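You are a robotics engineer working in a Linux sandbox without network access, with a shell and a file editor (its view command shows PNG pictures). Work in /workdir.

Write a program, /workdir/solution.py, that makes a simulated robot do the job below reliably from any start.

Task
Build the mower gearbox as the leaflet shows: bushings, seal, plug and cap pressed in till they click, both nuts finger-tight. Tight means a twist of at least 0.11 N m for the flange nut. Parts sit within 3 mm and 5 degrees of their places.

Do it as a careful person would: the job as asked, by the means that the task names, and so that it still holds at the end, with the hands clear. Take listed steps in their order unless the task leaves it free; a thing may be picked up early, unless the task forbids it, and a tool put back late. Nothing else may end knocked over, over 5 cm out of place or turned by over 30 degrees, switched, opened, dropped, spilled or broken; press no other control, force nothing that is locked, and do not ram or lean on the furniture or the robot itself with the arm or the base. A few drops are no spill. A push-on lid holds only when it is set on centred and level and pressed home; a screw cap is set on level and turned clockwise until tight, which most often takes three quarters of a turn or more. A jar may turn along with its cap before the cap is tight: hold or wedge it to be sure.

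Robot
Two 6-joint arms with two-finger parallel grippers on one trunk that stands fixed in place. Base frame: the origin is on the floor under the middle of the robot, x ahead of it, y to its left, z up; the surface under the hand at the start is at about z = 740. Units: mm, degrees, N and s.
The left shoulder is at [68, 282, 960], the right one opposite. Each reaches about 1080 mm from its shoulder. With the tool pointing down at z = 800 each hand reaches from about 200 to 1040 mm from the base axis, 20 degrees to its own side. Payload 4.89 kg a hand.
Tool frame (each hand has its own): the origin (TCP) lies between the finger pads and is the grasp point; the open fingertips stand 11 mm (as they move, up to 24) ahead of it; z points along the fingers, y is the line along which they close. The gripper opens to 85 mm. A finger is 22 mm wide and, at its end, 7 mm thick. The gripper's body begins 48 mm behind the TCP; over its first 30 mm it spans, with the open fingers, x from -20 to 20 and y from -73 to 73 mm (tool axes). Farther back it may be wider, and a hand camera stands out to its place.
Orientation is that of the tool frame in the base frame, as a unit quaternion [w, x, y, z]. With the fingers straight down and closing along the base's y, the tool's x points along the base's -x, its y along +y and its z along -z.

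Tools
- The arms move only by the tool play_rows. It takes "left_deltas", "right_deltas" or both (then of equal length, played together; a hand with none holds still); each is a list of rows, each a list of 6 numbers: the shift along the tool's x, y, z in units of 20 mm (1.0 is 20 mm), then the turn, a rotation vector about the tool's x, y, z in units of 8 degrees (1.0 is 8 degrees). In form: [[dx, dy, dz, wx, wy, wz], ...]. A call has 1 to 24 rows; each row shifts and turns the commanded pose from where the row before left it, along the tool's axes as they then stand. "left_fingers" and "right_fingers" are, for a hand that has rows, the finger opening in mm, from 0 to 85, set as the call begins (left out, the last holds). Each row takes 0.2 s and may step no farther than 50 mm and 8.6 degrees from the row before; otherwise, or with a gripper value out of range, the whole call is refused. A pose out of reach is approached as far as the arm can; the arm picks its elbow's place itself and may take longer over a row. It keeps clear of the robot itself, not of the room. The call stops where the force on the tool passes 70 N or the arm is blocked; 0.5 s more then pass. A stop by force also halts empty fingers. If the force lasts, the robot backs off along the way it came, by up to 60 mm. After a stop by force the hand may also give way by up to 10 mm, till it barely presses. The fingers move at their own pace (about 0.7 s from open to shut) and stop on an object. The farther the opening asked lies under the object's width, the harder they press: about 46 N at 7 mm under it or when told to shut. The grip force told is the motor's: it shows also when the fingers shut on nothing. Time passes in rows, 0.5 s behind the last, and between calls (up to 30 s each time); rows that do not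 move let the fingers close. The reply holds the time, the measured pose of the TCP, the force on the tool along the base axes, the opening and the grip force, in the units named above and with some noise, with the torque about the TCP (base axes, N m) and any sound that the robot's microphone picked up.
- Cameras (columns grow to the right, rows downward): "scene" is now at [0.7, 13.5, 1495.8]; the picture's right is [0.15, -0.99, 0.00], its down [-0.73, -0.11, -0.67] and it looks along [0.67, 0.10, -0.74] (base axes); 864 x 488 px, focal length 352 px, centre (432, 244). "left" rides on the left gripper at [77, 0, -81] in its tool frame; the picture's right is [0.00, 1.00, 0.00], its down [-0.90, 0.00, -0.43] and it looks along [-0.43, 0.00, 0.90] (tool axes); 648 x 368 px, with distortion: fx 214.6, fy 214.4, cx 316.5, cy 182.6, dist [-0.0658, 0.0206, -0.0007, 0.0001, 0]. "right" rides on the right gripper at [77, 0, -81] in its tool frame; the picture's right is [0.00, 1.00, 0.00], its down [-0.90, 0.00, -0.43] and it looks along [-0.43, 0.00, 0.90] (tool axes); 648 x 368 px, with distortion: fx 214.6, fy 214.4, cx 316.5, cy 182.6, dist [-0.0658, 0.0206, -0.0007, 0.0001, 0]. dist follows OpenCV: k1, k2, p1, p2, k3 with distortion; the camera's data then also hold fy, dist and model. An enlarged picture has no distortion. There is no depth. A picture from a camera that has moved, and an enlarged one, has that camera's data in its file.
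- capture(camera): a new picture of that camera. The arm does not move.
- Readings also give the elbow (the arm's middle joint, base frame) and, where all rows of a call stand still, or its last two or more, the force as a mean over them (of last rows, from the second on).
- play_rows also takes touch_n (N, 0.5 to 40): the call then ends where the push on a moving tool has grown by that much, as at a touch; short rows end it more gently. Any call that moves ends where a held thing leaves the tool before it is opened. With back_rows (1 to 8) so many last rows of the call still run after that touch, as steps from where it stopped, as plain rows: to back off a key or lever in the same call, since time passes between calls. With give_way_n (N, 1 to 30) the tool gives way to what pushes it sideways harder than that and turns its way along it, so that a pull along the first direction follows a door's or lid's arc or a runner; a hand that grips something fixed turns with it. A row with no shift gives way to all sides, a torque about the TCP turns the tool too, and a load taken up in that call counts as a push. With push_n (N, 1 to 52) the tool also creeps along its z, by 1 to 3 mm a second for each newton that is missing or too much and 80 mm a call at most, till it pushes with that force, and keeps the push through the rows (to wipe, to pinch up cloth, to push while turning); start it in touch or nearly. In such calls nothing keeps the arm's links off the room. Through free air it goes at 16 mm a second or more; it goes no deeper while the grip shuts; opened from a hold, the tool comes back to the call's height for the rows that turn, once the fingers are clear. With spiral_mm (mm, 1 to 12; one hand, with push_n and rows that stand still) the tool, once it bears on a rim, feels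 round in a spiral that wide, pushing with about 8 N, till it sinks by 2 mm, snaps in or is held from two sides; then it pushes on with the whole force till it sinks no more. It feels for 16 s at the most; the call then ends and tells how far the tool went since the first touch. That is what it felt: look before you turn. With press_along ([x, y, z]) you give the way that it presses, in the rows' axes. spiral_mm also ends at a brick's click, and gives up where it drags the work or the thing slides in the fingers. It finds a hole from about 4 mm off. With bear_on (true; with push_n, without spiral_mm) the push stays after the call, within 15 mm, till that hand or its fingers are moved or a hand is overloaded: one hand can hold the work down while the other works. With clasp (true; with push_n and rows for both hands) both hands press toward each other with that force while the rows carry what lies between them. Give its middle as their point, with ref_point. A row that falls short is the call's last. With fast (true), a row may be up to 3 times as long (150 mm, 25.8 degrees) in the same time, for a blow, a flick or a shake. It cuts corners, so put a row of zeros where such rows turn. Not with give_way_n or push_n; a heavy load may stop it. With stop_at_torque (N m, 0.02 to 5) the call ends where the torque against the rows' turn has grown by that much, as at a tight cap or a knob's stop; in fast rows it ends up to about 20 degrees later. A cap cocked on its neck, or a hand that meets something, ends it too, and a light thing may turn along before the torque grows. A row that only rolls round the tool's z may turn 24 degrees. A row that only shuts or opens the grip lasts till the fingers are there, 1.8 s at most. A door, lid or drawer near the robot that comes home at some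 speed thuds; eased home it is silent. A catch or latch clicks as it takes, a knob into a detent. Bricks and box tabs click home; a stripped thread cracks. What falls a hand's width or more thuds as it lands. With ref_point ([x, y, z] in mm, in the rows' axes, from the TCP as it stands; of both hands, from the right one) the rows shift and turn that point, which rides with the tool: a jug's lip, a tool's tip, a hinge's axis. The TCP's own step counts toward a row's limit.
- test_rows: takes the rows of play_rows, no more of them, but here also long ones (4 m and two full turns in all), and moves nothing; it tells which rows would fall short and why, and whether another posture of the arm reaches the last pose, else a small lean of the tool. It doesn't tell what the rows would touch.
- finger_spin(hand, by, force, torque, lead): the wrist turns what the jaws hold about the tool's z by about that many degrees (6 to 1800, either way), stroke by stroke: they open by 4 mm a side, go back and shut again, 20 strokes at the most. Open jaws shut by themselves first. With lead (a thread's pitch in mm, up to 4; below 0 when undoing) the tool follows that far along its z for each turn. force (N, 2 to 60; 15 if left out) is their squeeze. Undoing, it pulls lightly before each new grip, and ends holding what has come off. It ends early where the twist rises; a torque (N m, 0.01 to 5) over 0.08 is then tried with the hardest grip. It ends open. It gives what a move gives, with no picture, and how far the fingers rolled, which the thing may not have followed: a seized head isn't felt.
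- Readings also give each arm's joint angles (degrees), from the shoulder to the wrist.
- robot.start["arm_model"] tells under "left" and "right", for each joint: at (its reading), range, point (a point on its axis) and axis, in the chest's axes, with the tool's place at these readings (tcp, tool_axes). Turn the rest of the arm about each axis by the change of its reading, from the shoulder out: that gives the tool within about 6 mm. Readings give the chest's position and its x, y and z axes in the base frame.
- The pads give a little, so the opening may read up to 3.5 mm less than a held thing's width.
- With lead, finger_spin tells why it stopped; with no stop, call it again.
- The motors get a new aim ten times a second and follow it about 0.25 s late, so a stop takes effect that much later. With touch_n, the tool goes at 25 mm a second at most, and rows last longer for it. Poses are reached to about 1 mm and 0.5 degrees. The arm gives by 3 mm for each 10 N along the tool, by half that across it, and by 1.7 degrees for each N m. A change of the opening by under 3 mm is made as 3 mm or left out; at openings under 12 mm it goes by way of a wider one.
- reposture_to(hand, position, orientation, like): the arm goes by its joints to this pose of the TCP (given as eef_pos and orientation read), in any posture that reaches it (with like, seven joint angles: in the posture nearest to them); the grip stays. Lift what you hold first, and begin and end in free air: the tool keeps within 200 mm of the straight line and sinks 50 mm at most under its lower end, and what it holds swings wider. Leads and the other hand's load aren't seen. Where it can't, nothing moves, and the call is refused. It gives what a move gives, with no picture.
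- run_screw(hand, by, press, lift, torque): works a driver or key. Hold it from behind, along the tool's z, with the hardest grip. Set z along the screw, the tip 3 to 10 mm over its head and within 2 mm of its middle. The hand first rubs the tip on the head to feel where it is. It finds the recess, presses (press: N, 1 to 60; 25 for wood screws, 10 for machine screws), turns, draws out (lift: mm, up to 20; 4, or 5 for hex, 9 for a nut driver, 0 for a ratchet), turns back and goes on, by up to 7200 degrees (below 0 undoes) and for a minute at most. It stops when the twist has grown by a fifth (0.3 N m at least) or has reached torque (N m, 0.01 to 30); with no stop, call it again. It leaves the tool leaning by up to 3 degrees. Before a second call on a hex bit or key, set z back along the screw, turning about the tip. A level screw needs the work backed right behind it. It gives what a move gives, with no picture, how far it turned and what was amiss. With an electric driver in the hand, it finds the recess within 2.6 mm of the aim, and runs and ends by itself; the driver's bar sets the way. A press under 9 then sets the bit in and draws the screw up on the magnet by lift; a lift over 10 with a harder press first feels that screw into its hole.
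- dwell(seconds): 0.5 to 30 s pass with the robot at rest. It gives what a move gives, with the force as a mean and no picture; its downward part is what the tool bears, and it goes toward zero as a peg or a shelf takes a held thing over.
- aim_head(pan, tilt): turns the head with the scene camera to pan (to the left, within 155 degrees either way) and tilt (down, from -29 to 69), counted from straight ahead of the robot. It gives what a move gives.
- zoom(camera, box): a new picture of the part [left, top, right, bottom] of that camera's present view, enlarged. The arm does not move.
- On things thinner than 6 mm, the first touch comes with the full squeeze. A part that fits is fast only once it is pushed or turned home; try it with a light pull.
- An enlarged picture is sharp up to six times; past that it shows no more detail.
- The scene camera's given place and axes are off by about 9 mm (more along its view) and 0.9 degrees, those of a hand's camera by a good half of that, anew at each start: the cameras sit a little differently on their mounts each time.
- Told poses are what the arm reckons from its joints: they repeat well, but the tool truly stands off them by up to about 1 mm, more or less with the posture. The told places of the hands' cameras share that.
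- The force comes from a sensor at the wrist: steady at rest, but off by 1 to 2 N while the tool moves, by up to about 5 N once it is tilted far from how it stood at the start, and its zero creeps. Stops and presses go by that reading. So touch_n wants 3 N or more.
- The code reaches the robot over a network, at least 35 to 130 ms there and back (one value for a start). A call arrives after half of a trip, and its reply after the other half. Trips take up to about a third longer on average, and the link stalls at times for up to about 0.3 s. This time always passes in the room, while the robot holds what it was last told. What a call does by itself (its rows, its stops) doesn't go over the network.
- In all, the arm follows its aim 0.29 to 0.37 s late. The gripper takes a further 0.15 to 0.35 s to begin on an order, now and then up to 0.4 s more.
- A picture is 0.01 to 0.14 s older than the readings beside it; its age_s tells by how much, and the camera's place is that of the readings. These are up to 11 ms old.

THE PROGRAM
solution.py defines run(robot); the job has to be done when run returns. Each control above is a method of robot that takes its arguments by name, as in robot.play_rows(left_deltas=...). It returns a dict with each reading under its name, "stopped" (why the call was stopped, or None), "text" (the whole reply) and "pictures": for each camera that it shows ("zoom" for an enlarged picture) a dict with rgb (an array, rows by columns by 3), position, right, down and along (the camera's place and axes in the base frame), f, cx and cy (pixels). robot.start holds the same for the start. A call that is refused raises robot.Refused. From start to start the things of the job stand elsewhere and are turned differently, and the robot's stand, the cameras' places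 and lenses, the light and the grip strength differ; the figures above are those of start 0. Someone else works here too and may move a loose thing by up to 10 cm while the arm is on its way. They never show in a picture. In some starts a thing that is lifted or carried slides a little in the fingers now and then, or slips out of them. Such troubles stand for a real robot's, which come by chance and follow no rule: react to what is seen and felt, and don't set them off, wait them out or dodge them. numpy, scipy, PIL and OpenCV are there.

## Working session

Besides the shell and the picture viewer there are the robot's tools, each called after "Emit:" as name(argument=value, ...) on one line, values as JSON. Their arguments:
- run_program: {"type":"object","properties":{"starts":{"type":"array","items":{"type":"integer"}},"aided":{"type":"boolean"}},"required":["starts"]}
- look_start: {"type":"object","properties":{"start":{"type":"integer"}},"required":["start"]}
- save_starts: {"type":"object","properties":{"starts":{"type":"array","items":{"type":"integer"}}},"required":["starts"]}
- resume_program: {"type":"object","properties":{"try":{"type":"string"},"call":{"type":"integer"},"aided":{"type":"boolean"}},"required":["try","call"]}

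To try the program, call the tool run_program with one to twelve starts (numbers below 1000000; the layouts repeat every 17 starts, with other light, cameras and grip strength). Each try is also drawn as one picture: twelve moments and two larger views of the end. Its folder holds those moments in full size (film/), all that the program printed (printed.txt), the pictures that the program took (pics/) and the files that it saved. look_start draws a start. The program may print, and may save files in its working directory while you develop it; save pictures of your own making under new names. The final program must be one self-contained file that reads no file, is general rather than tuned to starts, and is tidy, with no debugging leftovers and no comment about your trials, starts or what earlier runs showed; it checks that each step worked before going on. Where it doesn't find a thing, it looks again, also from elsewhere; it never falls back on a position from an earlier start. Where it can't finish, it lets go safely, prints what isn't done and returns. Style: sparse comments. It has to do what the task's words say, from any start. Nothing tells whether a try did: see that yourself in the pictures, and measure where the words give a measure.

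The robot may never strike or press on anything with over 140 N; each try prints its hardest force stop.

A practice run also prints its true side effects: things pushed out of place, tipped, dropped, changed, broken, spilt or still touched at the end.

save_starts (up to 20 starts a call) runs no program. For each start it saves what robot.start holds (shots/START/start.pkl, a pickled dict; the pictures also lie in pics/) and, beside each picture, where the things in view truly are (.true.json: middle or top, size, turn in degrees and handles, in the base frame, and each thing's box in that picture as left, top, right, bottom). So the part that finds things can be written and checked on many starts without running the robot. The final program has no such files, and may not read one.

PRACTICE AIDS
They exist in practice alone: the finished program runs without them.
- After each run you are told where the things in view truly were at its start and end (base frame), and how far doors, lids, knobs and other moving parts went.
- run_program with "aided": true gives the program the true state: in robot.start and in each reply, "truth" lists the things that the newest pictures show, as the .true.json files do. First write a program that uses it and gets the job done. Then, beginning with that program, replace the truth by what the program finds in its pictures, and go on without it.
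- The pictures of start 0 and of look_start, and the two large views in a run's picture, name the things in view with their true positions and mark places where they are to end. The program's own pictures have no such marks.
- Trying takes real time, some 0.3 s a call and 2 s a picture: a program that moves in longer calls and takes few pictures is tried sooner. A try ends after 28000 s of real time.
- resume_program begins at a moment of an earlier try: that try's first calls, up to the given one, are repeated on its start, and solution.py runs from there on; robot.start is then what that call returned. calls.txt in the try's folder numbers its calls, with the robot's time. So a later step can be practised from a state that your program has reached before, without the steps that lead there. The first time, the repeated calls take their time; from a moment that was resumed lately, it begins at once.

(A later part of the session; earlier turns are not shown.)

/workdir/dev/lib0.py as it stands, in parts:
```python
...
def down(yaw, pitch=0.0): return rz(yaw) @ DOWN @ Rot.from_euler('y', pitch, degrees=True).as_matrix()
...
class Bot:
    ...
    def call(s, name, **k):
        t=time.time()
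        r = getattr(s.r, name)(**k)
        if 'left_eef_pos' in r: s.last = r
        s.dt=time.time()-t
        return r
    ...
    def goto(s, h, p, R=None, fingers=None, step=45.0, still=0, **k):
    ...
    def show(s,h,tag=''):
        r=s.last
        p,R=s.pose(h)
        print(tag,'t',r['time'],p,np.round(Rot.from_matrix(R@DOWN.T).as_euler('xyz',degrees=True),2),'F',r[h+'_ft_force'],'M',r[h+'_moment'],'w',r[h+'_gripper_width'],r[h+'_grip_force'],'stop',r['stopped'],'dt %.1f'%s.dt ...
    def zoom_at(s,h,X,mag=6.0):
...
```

View /tmp/m0.png

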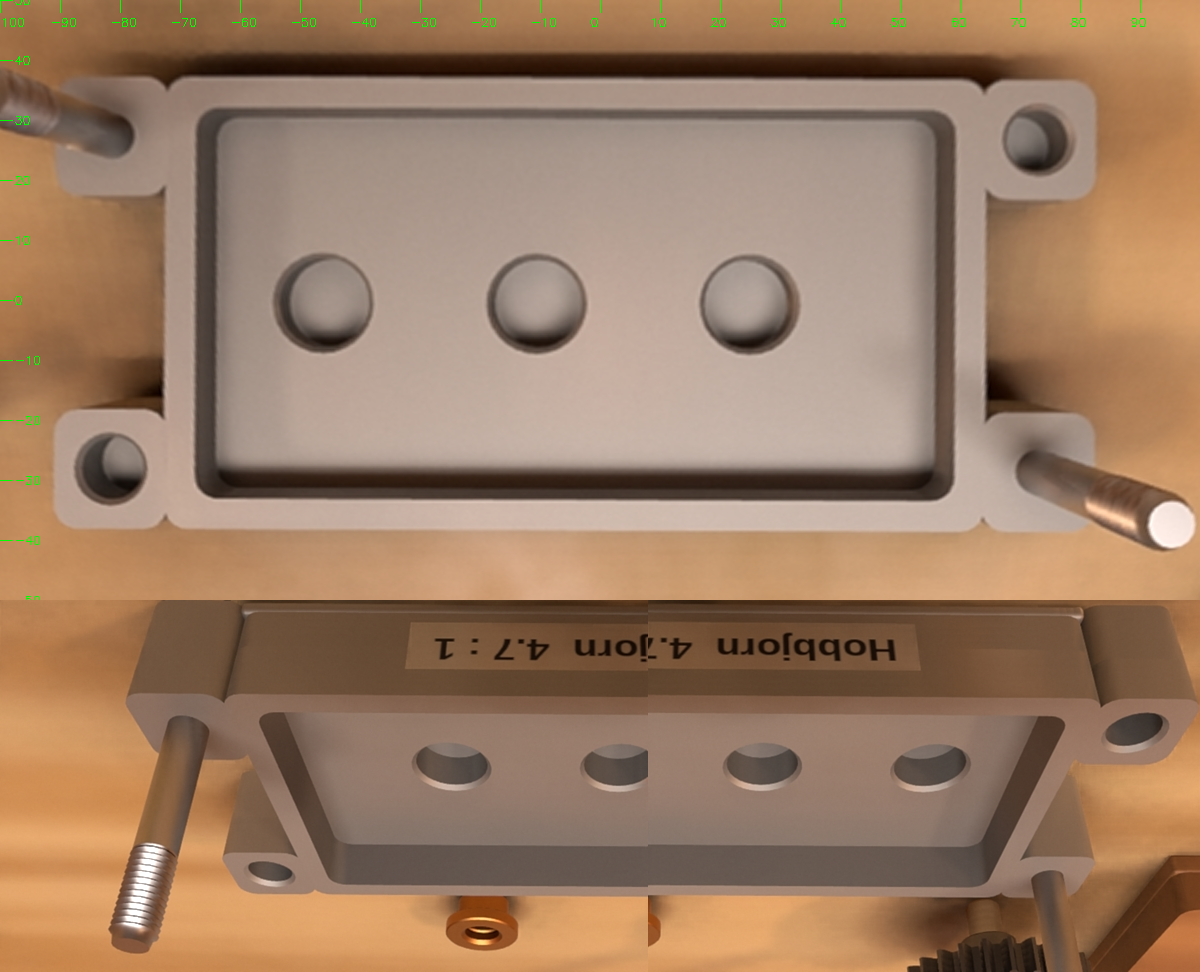

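```bash
cd /workdir; cat > dev/meas.py <<'EOF'
import numpy as np, cv2, pickle
from scipy.spatial.transform import Rotation as Rot
from scipy.optimize import least_squares
np.set_printoptions(suppress=True,precision=2,linewidth=200)
def rz(a): return Rot.from_euler('z', a, degrees=True).as_matrix()
class View:
    def __init__(s,p):
        s.rgb=p['rgb']; s.img=cv2.GaussianBlur(np.log(p['rgb'].astype('f4')+12),(0,0),0.9)
        s.C=np.array(p['position'],float); A=np.array([p['right'],p['down'],p['along']],float)
        U,_,Vt=np.linalg.svd(A); s.A=U@Vt; s.f,s.c=p['f'],np.array([p['cx'],p['cy']])
    def cam(s,cal):
        return s.C+cal[:3]@s.A, Rot.from_rotvec(cal[3:6],degrees=True).as_matrix().T@s.A
    def proj(s,X,cal):
        C,A=s.cam(cal); d=(X-C)@A.T
        return s.c+s.f*d[...,:2]/d[...,2:]
    def edges(s,uv,n,rad):
        t=np.arange(-rad-1,rad+1.01,0.5); tg=np.c_[-n[:,1],n[:,0]]; prof=0
        for k in (-2,0,2):
            q=(uv[:,None]+t[None,:,None]*n[:,None]+k*tg[:,None]).astype('f4')
            prof=prof+cv2.remap(s.img,q[...,0],q[...,1],cv2.INTER_LINEAR,borderMode=cv2.BORDER_REPLICATE)/3
        g=np.linalg.norm(prof[:,2:]-prof[:,:-2],axis=2); t=t[1:-1]
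        pk=(g[:,1:-1]>=g[:,2:])&(g[:,1:-1]>=g[:,:-2])
        sc=pk*np.minimum(g[:,1:-1],0.06)*np.exp(-0.5*(t[1:-1]/(0.7*rad))**2)
        i=sc.argmax(1)+1; r=np.arange(len(i)); a,b,c=g[r,i-1],g[r,i],g[r,i+1]
        off=t[i]+0.25*(a-c)/np.minimum(a-2*b+c,-1e-6)
        return off,np.where(sc.max(1)>0,b,0)
def circ(x,y,z,r,n=40):
    a=np.arange(n)*2*np.pi/n; c,s=np.cos(a),np.sin(a)
    return np.c_[x+r*c,y+r*s,np.full(n,z),-s,c,0*a]
def line(a,b,n=20):
    a,b=np.array(a,float),np.array(b,float); t=(np.arange(n)[:,None]+.5)/n
    return np.c_[a+t*(b-a),np.tile((b-a)/np.linalg.norm(b-a),(n,1))]
def side(x,y,r,z0,z1,eye,n=10):
    d=eye[:2]-[x,y]; L=np.linalg.norm(d); a=np.arctan2(d[1],d[0]); b=np.arccos(min(r/L,1))
    return np.vstack([line([x+r*np.cos(a+k*b),y+r*np.sin(a+k*b),z0],[x+r*np.cos(a+k*b),y+r*np.sin(a+k*b),z1],n) for k in (1,-1)])
def visible(P,eye,solid):
    d=eye-P; d/=np.linalg.norm(d,axis=1)[:,None]; t=np.r_[np.arange(0.6,12,0.6),np.arange(12,110,1.5)]
    return ~solid(P[:,None]+t[None,:,None]*d[:,None]).any(1)
def bundle(views,model,solid,D,free,pose_of,cal_of,rads=(20,12,8,5,3,2.5,2),prior={},verbose=True):
    """D dict of params; model(D,eye)->Nx6 ; pose_of(D,i)->(p,R); cal_of(D,i)->6"""
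    for rad in rads:
        obs=[]
        for i,v in enumerate(views):
            p,R=pose_of(D,i); cal=cal_of(D,i); eye=(v.cam(cal)[0]-p)@R
            E=model(D,eye,i); X=E[:,:3]@R.T+p; uv=v.proj(X,cal); t=v.proj(X+0.1*E[:,3:]@R.T,cal)-uv
            t/=np.linalg.norm(t,axis=1)[:,None]+1e-9; n=np.c_[t[:,1],-t[:,0]]
            H,W=v.img.shape[:2]
            m=visible(E[:,:3],eye,lambda Q:solid(D,Q))&(uv[:,0]>4)&(uv[:,0]<W-4)&(uv[:,1]>4)&(uv[:,1]<H-4)
            idx=np.flatnonzero(m)
            if not len(idx): obs.append(None); continue
            off,g=v.edges(uv[idx],n[idx],rad); k=g>0.008; idx=idx[k]
            obs.append((eye,idx,uv[idx]+off[k,None]*n[idx],n[idx],np.minimum(g[k]/0.04,1)))
        def res(x,split=False):
            E2=dict(D); E2.update(zip(free,x)); out=[]
            for i,(v,o) in enumerate(zip(views,obs)):
                if o is None: continue
                p,R=pose_of(E2,i); uv=v.proj(model(E2,o[0],i)[o[1],:3]@R.T+p,cal_of(E2,i))
                out.append(((uv-o[2])*o[3]).sum(1)*o[4])
            if split: return out
            return np.r_[np.concatenate(out),[(E2[k]-m)/s*0.3 for k,(m,s) in prior.items()]]
        r=least_squares(res,[D[k] for k in free],loss='cauchy',f_scale=max(rad/4,0.5),diff_step=None,max_nfev=8)
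        D.update(zip(free,r.x))
        if verbose: print(rad,'mad',np.median(np.abs(r.fun)).round(3),len(r.fun))
    return D
def draw(v,E,p,R,cal,solid=None,sc=1):
    eye=(v.cam(cal)[0]-p)@R; im=cv2.resize(v.rgb[...,::-1],None,fx=sc,fy=sc,interpolation=cv2.INTER_CUBIC)
    if solid: E=E[visible(E[:,:3],eye,solid)]
    for q in v.proj(E[:,:3]@R.T+p,cal):
        if np.abs(q).max()<3000: cv2.circle(im,tuple((((q+.5)*sc-.5)*16).astype(int).tolist()),14,(0,255,0),-1,cv2.LINE_AA,4)
    return im
EOF
cat > dev/fitcase.py <<'EOF'
import sys; sys.path.insert(0,'/workdir/dev')
from meas import *
run,x0,y0,yaw=sys.argv[1],*map(float,sys.argv[2:5])
V=pickle.load(open(run+'/views.pkl','rb'))
keep=[i for i in range(30) if i//3 not in (6,)]
views=[View(V[i][1]) for i in keep]; grp=[i//3 for i in keep]
def model(D,eye,i=0):
    L,Wd,H,F,w=D['L'],D['W'],D['H'],D['F'],D['wall']; E=[]
    for s in (1,-1):
        E+=[line([-60,s*Wd,H],[60,s*Wd,H],40),line([-58,s*(Wd-w),H],[58,s*(Wd-w),H],40),line([s*L,-14,H],[s*L,14,H],12),line([s*(L-w),-28,H],[s*(L-w),28,H],20)]
        E+=[line([-58,s*(Wd-w),F],[58,s*(Wd-w),F],30),line([s*(L-w),-28,F],[s*(L-w),28,F],16)]
        E+=[circ(s*D['eu'],s*D['ev'],H,D['rd'],30),side(-s*D['eu'],s*D['ev'],D['rs'],H+4,50,eye),circ(-s*D['eu'],s*D['ev'],D['sz'],D['rt'],20)]
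        for t in (1,-1):
            E+=[line([s*D['eL'],t*D['ev']-5,H],[s*D['eL'],t*D['ev']+5,H],8),line([s*D['eu']-5,t*D['eW'],H],[s*D['eu']+5,t*D['eW'],H],8),line([s*D['eu']-5,t*D['eI'],H],[s*D['eu']+5,t*D['eI'],H],8)]
    for k in range(3): E+=[circ(D['h0']+(k-1)*D['pitch'],0,F,D['rh'])]
    return np.vstack(E)
def solid(D,Q):
    u,v,z=np.abs(Q[...,0]),np.abs(Q[...,1]),Q[...,2]; L,Wd,H,F,w=D['L'],D['W'],D['H'],D['F'],D['wall']
    body=(u<L-.1)&(v<Wd-.1)&(z<H-.1)&((u>L-w+.1)|(v>Wd-w+.1))
    ear=(u>L-1)&(u<D['eL']-.1)&(v>D['eI']+.1)&(v<Wd-.1)&(z<H-.1)
    stud=(np.hypot(u-D['eu'],v-D['ev'])<D['rs']-.2)&(Q[...,0]*Q[...,1]<0)&(z<D['sz']-1)
    return body|ear|stud
D=dict(L=69,W=38,H=22,F=11,wall=5,eu=78,ev=28,rd=6,rs=3.8,sz=71,rt=2.8,eL=87.5,eW=38,eI=18,h0=-7,pitch=38,rh=8.7,x=x0,y=y0,z=740,yaw=yaw,**{f'c{k}':0. for k in range(6)})
pose=lambda D,i:(np.array([D['x'],D['y'],D['z']]),rz(D['yaw']))
cal=lambda D,i:np.array([D[f'c{k}'] for k in range(6)])
C=[f'c{k}' for k in range(6)]
pr={**{f'c{k}':(0,3 if k<3 else .4) for k in range(6)}}
w=[v for v in views if v.f<600]
bundle(w,model,solid,D,C+['x','y','yaw'],pose,cal,rads=(16,16,12,8,6),prior=pr)
G=[k for k in D if k not in C and k!='z']
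bundle(w,model,solid,D,C+G,pose,cal,rads=(6,5,4,3),prior=pr)
bundle(views,model,solid,D,C+G,pose,cal,rads=(6,4,3,2.5),prior=pr)
print({k:round(float(v),2) for k,v in D.items()})
for g in sorted(set(grp)):
    D2=dict(D); bundle([v for v,h in zip(views,grp) if h==g],model,solid,D2,['x','y','z','yaw'],pose,cal,rads=(4,3,2.5),verbose=False)
    print(g,np.array([D2[k]-D[k] for k in ['x','y','z','yaw']]))
ims=[draw(views[i],model(D,(views[i].cam(cal(D,0))[0]-pose(D,0)[0])@pose(D,0)[1]),*pose(D,0),cal(D,0),lambda Q:solid(D,Q))[:372] for i in (1,2,10,14,19,26)]
cv2.imwrite('/tmp/m0.png',np.vstack([np.hstack(ims[k:k+2]) for k in (0,2,4)]))
EOF
time python3 dev/fitcase.py runs/004_start7 637 73 -95 | tail -11; time python3 dev/fitcase.py runs/004_start5 695 50 -90
```

```text
2.5 mad 0.281 11550
{'L': 69.17, 'W': 38.14, 'H': 23.38, 'F': 11.48, 'wall': 5.18, 'eu': 78.06, 'ev': 28.01, 'rd': 6.09, 'rs': 3.75, 'sz': 70.46, 'rt': 2.99, 'eL': 87.68, 'eW': 38.12, 'eI': 17.93, 'h0': -6.97, 'pitch': 38.01, 'rh': 8.9, 'x': 637.25, 'y': 73.64, 'z': 740.0, 'yaw': -95.48, 'c0': 1.01, 'c1': 4.86, 'c2': -6.07, 'c3': 0.72, 'c4': -0.35, 'c5': 0.19}
0 [-0.02 -0.07  0.12  0.  ]
1 [ 0.05  0.03 -0.   -0.01]
2 [ 0.06 -0.04 -0.14  0.  ]
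3 [-0.01  0.05  0.17  0.02]
4 [-0.11  0.05 -0.05  0.01]
5 [ 0.12 -0.04  0.01  0.01]
7 [-0.18  0.18  0.04 -0.09]
8 [-0.02 -0.22  0.03 -0.03]
9 [-0.02  0.08  0.06  0.01]
16 mad 1.946 5639
16 mad 1.11 5651
12 mad 0.597 5655
8 mad 0.538 5655
6 mad 0.529 5654
6 mad 0.295 5654
5 mad 0.279 5655
4 mad 0.271 5654
3 mad 0.26 5644
6 mad 0.347 11506
4 mad 0.336 11498
3 mad 0.329 11476
2.5 mad 0.32 11383
{'L': 68.9, 'W': 38.0, 'H': 24.04, 'F': 12.19, 'wall': 5.17, 'eu': 77.8, 'ev': 27.91, 'rd': 6.05, 'rs': 3.74, 'sz': 70.72, 'rt': 3.0, 'eL': 87.35, 'eW': 37.96, 'eI': 17.85, 'h0': -6.95, 'pitch': 37.86, 'rh': 8.86, 'x': 695.88, 'y': 50.85, 'z': 740.0, 'yaw': -89.96, 'c0': -3.19, 'c1': 1.62, 'c2': -0.75, 'c3': -0.08, 'c4': 0.04, 'c5': -0.28}
0 [-0.   -0.03 -0.01 -0.  ]
1 [ 0.07  0.08  0.2  -0.01]
2 [-0.02  0.07  0.08  0.01]
3 [-0.22  0.01 -0.09  0.01]
4 [-0.06  0.04 -0.15 -0.  ]
5 [ 0.13  0.38 -0.01  0.02]
7 [-0.04 -0.03  0.09 -0.01]
8 [ 0.05 -0.19  0.31  0.03]
9 [-0.03 -0.12 -0.18 -0.  ]
real	0m18.894s
user	0m23.271s
sys	0m0.290s

real	0m22.340s
user	0m27.545s
sys	0m0.210s
```

View /tmp/m0.png

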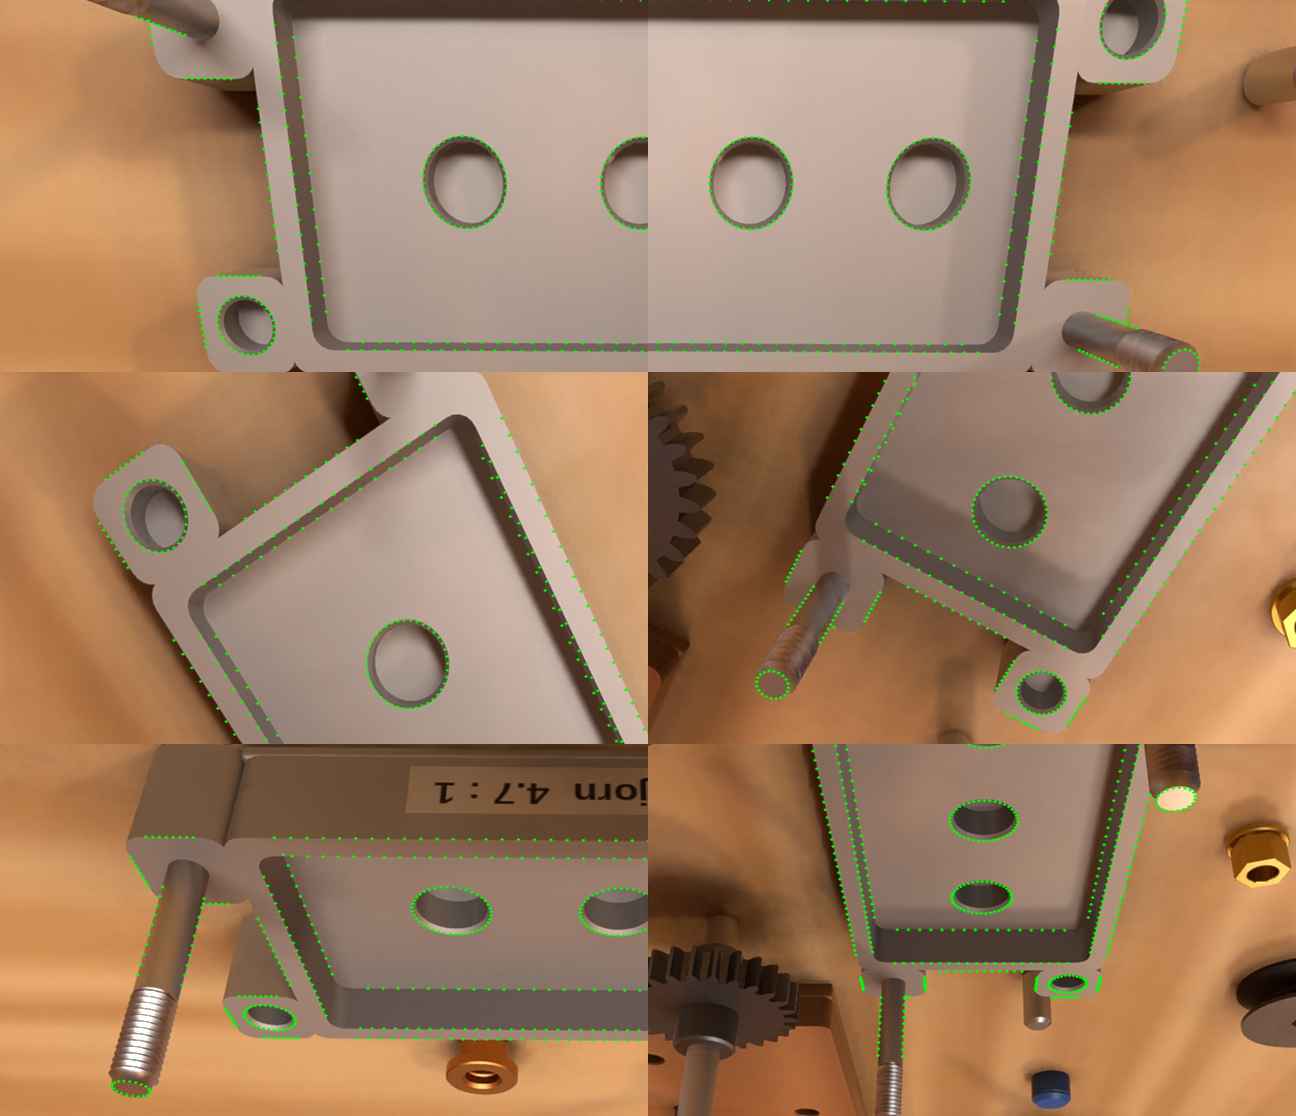

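```bash
cd /workdir; cat dev/lib0.py > solution.py; cat >> solution.py <<'EOF'
def run(robot):
    b=Bot(robot); h='left'
    T=robot.start['truth']; s5=abs(robot.start['left_eef_pos'][0]-542.3)<1
    b.goto('right',[450,-550,1050])
    want=['gear cover','cluster gear','drive pulley','input shaft','output gear','idler shaft'] if s5 else ['bronze bushing','flange nut','oil seal','vent plug','dowel pin','push cap']
    if not s5:
        b.goto(h,[750,200,950]); T=T+[t for t in robot.capture(camera='left')['truth'] if t['name']=='push cap']
        if not [t for t in T if t['name']=='push cap']:
            r=robot.capture(camera='left'); p=r['pictures']['left']; im=p['rgb'].astype(int); m=cv2.blur((im[...,2]-im[...,0]).astype('f4'),(5,5)); m[:,:130]=0; m[:,520:]=0
            v,u=np.unravel_index(m.argmax(),m.shape); d=p['along']+p['right']*(u-p['cx'])/p['f']+p['down']*(v-p['cy'])/p['f']; X=p['position']+d*(748-p['position'][2])/d[2]
            T=T+[dict(name='push cap',centre=[X[0],X[1],746],size=[18,18,12],yaw=0)]; print(X)
    out={}
    for n in want:
        t=min([t for t in T if t['name']==n],key=lambda t:np.hypot(t['centre'][0]-400,t['centre'][1]-200)); C=np.array(t['centre']); sz=t['size']; out[n]=dict(t=t,v=[])
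        def up():
            p,R=b.pose(h); b.goto(h,[p[0],p[1],max(p[2],900)])
        def shot(X,size):
            p,R=b.pose(h); d=np.linalg.norm(X-p-R@[77,0,-81]); out[n]['v'].append(b.zoom_at(h,X,float(np.clip(368/214.6*d/(size*1.25),1.5,6)))['pictures']['zoom'])
        big=max(sz) if n!='gear cover' else 120
        for off in (77,10):
            up(); p=np.array([C[0]+off,C[1],C[2]+sz[2]/2+45]); b.goto(h,[p[0],p[1],900],down(0)); b.goto(h,p,still=2); shot(C,big)
        def clear(yaw):
            d=rz(yaw)@[-1,0,0]; best=1e9
            for o in T:
                if o is t: continue
                for s in range(20,260,20):
                    q=C+d*s; best=min(best,np.hypot(*(q-o['centre'])[:2])-o['size'][0]/2-(60 if o['size'][2]>30 else 0))
            return best
        yaw=max(range(-130,61,10),key=clear); print(n,yaw,clear(yaw))
        R=down(yaw,-45); d=rz(yaw)@[-1,0,0]; p=C+d*(45 if sz[0]<100 else 80); p[2]=800 if sz[2]<50 else 830
        up(); b.goto(h,[p[0],p[1],900],R); b.goto(h,p,R,still=2,touch_n=8); b.show(h); shot(C,big)
        if sz[2]>50: shot(C+[0,0,22],45); shot(C-[0,0,22],45)
    pickle.dump(out,open('parts.pkl','wb'))
    up(); p=[470,330,900] if s5 else [480,400,900]; b.goto(h,p,down(0)); fv={}
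    for w in ([85,70,55,40] if s5 else [30,20,12,0]):
        b.goto(h,[p[0],p[1],772],fingers=w); b.call('dwell',seconds=0.6); b.goto(h,[p[0],p[1],745],step=2,touch_n=4); b.show(h,'touch %d'%w)
        b.call('dwell',seconds=0.5); b.show(h,'   rest')
        b.goto(h,[p[0],p[1],790]); pp,R=b.pose(h); fv[w]=b.zoom_at(h,pp+R@[0,0,10],2.5 if w>45 else 4)['pictures']['zoom']
    pickle.dump(fv,open('fing.pkl','wb'))
EOF
```

```text
(no output)
```

Emit:
run_program(starts=[5,7], aided=true)

```text
start 5: the program ran to its end; ended at 155 s after 105 calls; force stops 0; side effects: none; picture: runs/006_start5/film.png
truly, at the start (base frame, mm): gear case middle [695.0, 50.0, 775.0], turned -90.0 degrees; input shaft middle [657.0, 339.0, 786.0], turned -38.0 degrees; idler shaft middle [825.0, 265.0, 773.0], turned -90.0 degrees; cluster gear middle [616.0, -88.0, 756.0], turned -162.0 degrees; output gear middle [781.0, 129.0, 784.0], turned 178.0 degrees; dowel pin middle [817.0, 394.0, 750.0], turned 171.0 degrees; dowel pin middle [674.0, 168.0, 750.0], turned -67.0 degrees; gear cover middle [503.0, 14.0, 762.0], turned -79.0 degrees; drive pulley middle [573.0, 177.0, 747.0], turned 168.0 degrees; bronze bushing middle [876.0, 96.0, 746.0], turned 54.0 degrees; bronze bushing middle [780.0, 18.0, 746.0], turned -168.0 degrees; bronze bushing middle [544.0, 387.0, 746.0], turned -39.0 degrees; flange nut middle [615.0, 82.0, 746.0], turned 50.0 degrees; flange nut middle [790.0, -163.0, 746.0], turned 18.0 degrees; oil seal middle [760.0, -315.0, 744.0], turned 148.0 degrees; vent plug middle [463.0, -219.0, 749.0], turned -122.0 degrees
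truly, at the end (base frame, mm): gear case middle [695.0, 50.0, 775.0], turned -90.0 degrees; input shaft middle [657.0, 339.0, 786.0], turned -38.0 degrees; idler shaft middle [825.0, 265.0, 773.0], turned -90.0 degrees; cluster gear middle [616.0, -88.0, 756.0], turned -162.0 degrees; output gear middle [781.0, 129.0, 784.0], turned 178.0 degrees; dowel pin middle [817.0, 394.0, 750.0], turned 171.0 degrees; dowel pin middle [674.0, 168.0, 750.0], turned -67.0 degrees; gear cover middle [503.0, 14.0, 762.0], turned -79.0 degrees; drive pulley middle [573.0, 177.0, 747.0], turned 168.0 degrees; bronze bushing middle [876.0, 96.0, 746.0], turned 54.0 degrees; bronze bushing middle [780.0, 18.0, 746.0], turned -168.0 degrees; bronze bushing middle [544.0, 387.0, 746.0], turned -39.0 degrees; flange nut middle [615.0, 82.0, 746.0], turned 50.0 degrees; flange nut middle [790.0, -163.0, 746.0], turned 18.0 degrees; oil seal middle [760.0, -315.0, 744.0], turned 148.0 degrees; vent plug middle [463.0, -219.0, 749.0], turned -122.0 degrees
.1 stop None dt 10.2 []
cluster gear 60 10.12735691319736
 t 38.9 [ 593.3 -126.5  800.4] [  0.23 -44.68  60.13] F [1.2, 0.6, 1.2] M [-0.12, 0.21, 0.06] w 85.1 0.1 stop None dt 8.2 []
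drive pulley -60 42.54074729561168
 t 59.2 [549.8 216.1 799.2] [  0.11 -45.01 -60.51] F [0.1, -1.9, 0.8] M [0.25, 0.08, 0.14] w 85.1 0.1 stop None dt 8.6 []
input shaft -110 112.34796802510806
 t 77.5 [672.5 381.1 830.4] [ 7.0000e-02 -4.5090e+01 -1.1014e+02] F [-0.9, -0.8, 0.0] M [0.09, -0.07, 0.11] w 85.1 0.1 stop None dt 6.3 []
output gear -130 -10.86585413017113
 t 97.5 [809.5 163.4 829.9] [   0.32  -45.02 -130.05] F [-0.8, -0.3, 0.5] M [0.07, -0.08, 0.06] w 85.1 0.1 stop None dt 9.0 []
idler shaft -130 74.14958386465321
 t 118.6 [851.  299.3 829.3] [   0.66  -44.97 -130.47] F [-0.9, -0.9, 0.2] M [0.12, -0.09, 0.01] w 85.1 0.1 stop None dt 7.9 []
touch 85 t 130.2 [470.6 330.1 750.8] [-0.11  0.34  0.34] F [-0.3, -0.4, 1.0] M [0.03, -0.02, -0.01] w 85.1 0.1 stop stopped in row 14 (left hand): the force on the tool changed by as much as was asked; the commanded pose now lies on the row's line, as far along as the tool got dt 5.3 []
   rest t 131.3 [470.6 330.2 750.8] [-0.11  0.34  0.23] F [-0.3, -0.6, 0.7] M [0.08, -0.04, -0.01] w 85.1 0.3 stop None dt 1.9 []
touch 70 t 138.2 [470.6 330.1 756. ] [-0.11  0.34  0.34] F [0.2, -0.4, 0.9] M [0.07, -0.02, -0.01] w 70.4 0.5 stop stopped in row 11 (left hand): the force on the tool changed by as much as was asked; the commanded pose now lies on the row's line, as far along as the tool got dt 4.5 []
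   rest t 139.2 [470.6 330.2 756.1] [-0.11  0.34  0.34] F [-0.3, -0.3, 0.7] M [0.05, -0.03, 0.0] w 70.4 0.0 stop None dt 2.0 []
touch 55 t 145.7 [470.6 330.  760. ] [-0.11  0.34  0.34] F [0.1, -0.3, 1.4] M [0.06, 0.0, -0.01] w 55.2 0.1 stop stopped in row 9 (left hand): the force on the tool changed by as much as was asked; the commanded pose now lies on the row's line, as far along as the tool got dt 5.6 []
   rest t 146.8 [470.5 330.  760. ] [-0.11  0.34  0.23] F [0.0, -0.4, 0.6] M [0.06, -0.03, -0.02] w 55.2 0.1 stop None dt 2.7 []
touch 40 t 152.9 [471.1 330.  762.4] [-0.11  0.34  0.34] F [-0.1, -0.4, 1.2] M [0.09, -0.03, 0.0] w 40.5 0.4 stop stopped in row 7 (left hand): the force on the tool changed by as much as was asked; the commanded pose now lies on the row's line, as far along as the tool got dt 3.9 []
   rest t 154.0 [471.1 330.  762.4] [-0.23  0.34  0.23] F [-0.3, -0.1, 0.9] M [0.03, -0.04, 0.0] w 40.5 0.1 stop None dt 1.9 []

start 7: the program ran to its end; ended at 160 s after 102 calls; force stops 0; side effects: none; picture: runs/006_start7/film.png
truly, at the start (base frame, mm): gear case middle [637.0, 73.0, 775.0], turned -95.0 degrees; input shaft middle [795.0, 498.0, 786.0], turned -50.0 degrees; idler shaft middle [775.0, 315.0, 773.0], turned -90.0 degrees; cluster gear middle [501.0, 56.0, 756.0], turned 168.0 degrees; output gear middle [530.0, 241.0, 784.0], turned 3.0 degrees; dowel pin middle [739.0, 75.0, 750.0], turned -166.0 degrees; dowel pin middle [604.0, 303.0, 750.0], turned 33.0 degrees; gear cover middle [806.0, -241.0, 762.0], turned -174.0 degrees; drive pulley middle [618.0, 453.0, 747.0], turned 128.0 degrees; bronze bushing middle [754.0, 179.0, 746.0], turned -12.0 degrees; bronze bushing middle [764.0, 38.0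, 746.0], turned 135.0 degrees; bronze bushing middle [548.0, 152.0, 746.0], turned -175.0 degrees; flange nut middle [621.0, -99.0, 746.0], turned -122.0 degrees; flange nut middle [660.0, -285.0, 746.0], turned -83.0 degrees; oil seal middle [574.0, -71.0, 744.0], turned -106.0 degrees; vent plug middle [843.0, 145.0, 749.0], turned 37.0 degrees
truly, at the end (base frame, mm): gear case middle [637.0, 73.0, 775.0], turned -95.0 degrees; input shaft middle [795.0, 498.0, 786.0], turned -50.0 degrees; idler shaft middle [775.0, 315.0, 773.0], turned -90.0 degrees; cluster gear middle [501.0, 56.0, 756.0], turned 168.0 degrees; output gear middle [530.0, 241.0, 784.0], turned 3.0 degrees; dowel pin middle [739.0, 75.0, 750.0], turned -166.0 degrees; dowel pin middle [604.0, 303.0, 750.0], turned 33.0 degrees; gear cover middle [806.0, -241.0, 762.0], turned -174.0 degrees; drive pulley middle [618.0, 453.0, 747.0], turned 128.0 degrees; bronze bushing middle [754.0, 179.0, 746.0], turned -12.0 degrees; bronze bushing middle [764.0, 38.0, 746.0], turned 135.0 degrees; bronze bushing middle [548.0, 152.0, 746.0], turned -175.0 degrees; flange nut middle [621.0, -99.0, 746.0], turned -122.0 degrees; flange nut middle [660.0, -285.0, 746.0], turned -83.0 degrees; oil seal middle [574.0, -71.0, 744.0], turned -106.0 degrees; vent plug middle [843.0, 145.0, 749.0], turned 37.0 degrees
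0, -0.8] M [0.07, -0.11, -0.04] w 85.3 0.1 stop None dt 7.9 []
oil seal 60 29.568648624758993
 t 64.0 [ 550.6 -109.5  800.2] [  0.42 -44.83  59.78] F [-0.9, -0.6, -0.9] M [0.13, -0.11, 0.0] w 85.3 0.0 stop None dt 10.6 []
vent plug -130 42.275447178032906
 t 81.7 [867.5 176.3 877.1] [  -5.74  -42.26 -114.36] F [0.6, 1.2, 0.9] M [-0.04, -0.07, 0.02] w 85.3 0.2 stop None dt 4.1 []
dowel pin -70 17.56216290989383
 t 102.8 [588.3 345.2 799.5] [ -0.23 -44.78 -70.  ] F [1.3, -0.2, 0.9] M [0.15, 0.07, -0.13] w 85.3 0.1 stop None dt 9.0 []
push cap -130 45.70329547092054
 t 125.7 [860.5 236.9 816.8] [  -0.37  -43.57 -127.33] F [-8.1, 0.1, 3.3] M [0.3, -0.44, 0.82] w 85.3 0.1 stop stopped in row 3 (left hand): the force on the tool changed by as much as was asked; the commanded pose now lies on the row's line, as far along as the tool got dt 7.5 []
touch 30 t 136.5 [480.2 399.7 762.9] [-0.    0.11 -0.11] F [0.6, -0.3, 0.6] M [0.04, 0.06, 0.01] w 29.6 0.0 stop stopped in row 7 (left hand): the force on the tool changed by as much as was asked; the commanded pose now lies on the row's line, as far along as the tool got dt 3.3 []
   rest t 137.6 [480.2 399.6 762.9] [-0.    0.11 -0.11] F [-0.1, -0.7, 0.6] M [0.09, -0.03, 0.01] w 29.6 0.1 stop None dt 1.9 []
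touch 20 t 143.6 [480.5 399.9 763.7] [-0.    0.11 -0.11] F [0.3, -0.4, 1.3] M [0.05, 0.0, 0.01] w 19.7 0.0 stop stopped in row 7 (left hand): the force on the tool changed by as much as was asked; the commanded pose now lies on the row's line, as far along as the tool got dt 3.9 []
   rest t 144.8 [480.5 399.9 763.7] [-0.    0.11 -0.11] F [0.4, -0.5, 0.7] M [0.07, 0.05, 0.02] w 19.7 0.1 stop None dt 2.1 []
touch 12 t 150.7 [480.3 399.8 763.6] [-0.    0.11 -0.11] F [0.1, -0.4, 0.7] M [0.07, -0.01, 0.01] w 11.6 0.1 stop stopped in row 7 (left hand): the force on the tool changed by as much as was asked; the commanded pose now lies on the row's line, as far along as the tool got dt 4.2 []
   rest t 151.8 [480.2 399.8 763.6] [-0.    0.11 -0.11] F [-0.1, -0.1, 0.4] M [0.03, -0.02, 0.02] w 11.6 0.1 stop None dt 1.9 []
touch 0 t 157.7 [480.3 399.8 763. ] [-0.    0.11 -0.11] F [0.2, -0.1, 0.6] M [0.0, 0.01, 0.03] w 0.0 34.6 stop stopped in row 7 (left hand): the force on the tool changed by as much as was asked; the commanded pose now lies on the row's line, as far along as the tool got dt 4.9 []
   rest t 158.8 [480.3 399.8 763. ] [-0.    0.11 -0.11] F [-0.3, 0.1, 0.8] M [-0.01, -0.04, 0.02] w 0.0 34.8 stop None dt 3.4 []
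```

```bash
cd /workdir; cat > /tmp/a.py <<'EOF'
import pickle, numpy as np, cv2
for k,s in enumerate((5,7)):
    P=pickle.load(open(f'runs/006_start{s}/parts.pkl','rb'))
    rows=[]
    for n,d in P.items():
        v=d['v']; 
        rows.append(np.hstack([cv2.resize(p['rgb'][...,::-1],(540,310)) for p in v[:3]]))
    cv2.imwrite(f'/tmp/m{k}.png',np.vstack(rows))
EOF
python3 /tmp/a.py
```

```text
(no output)
```

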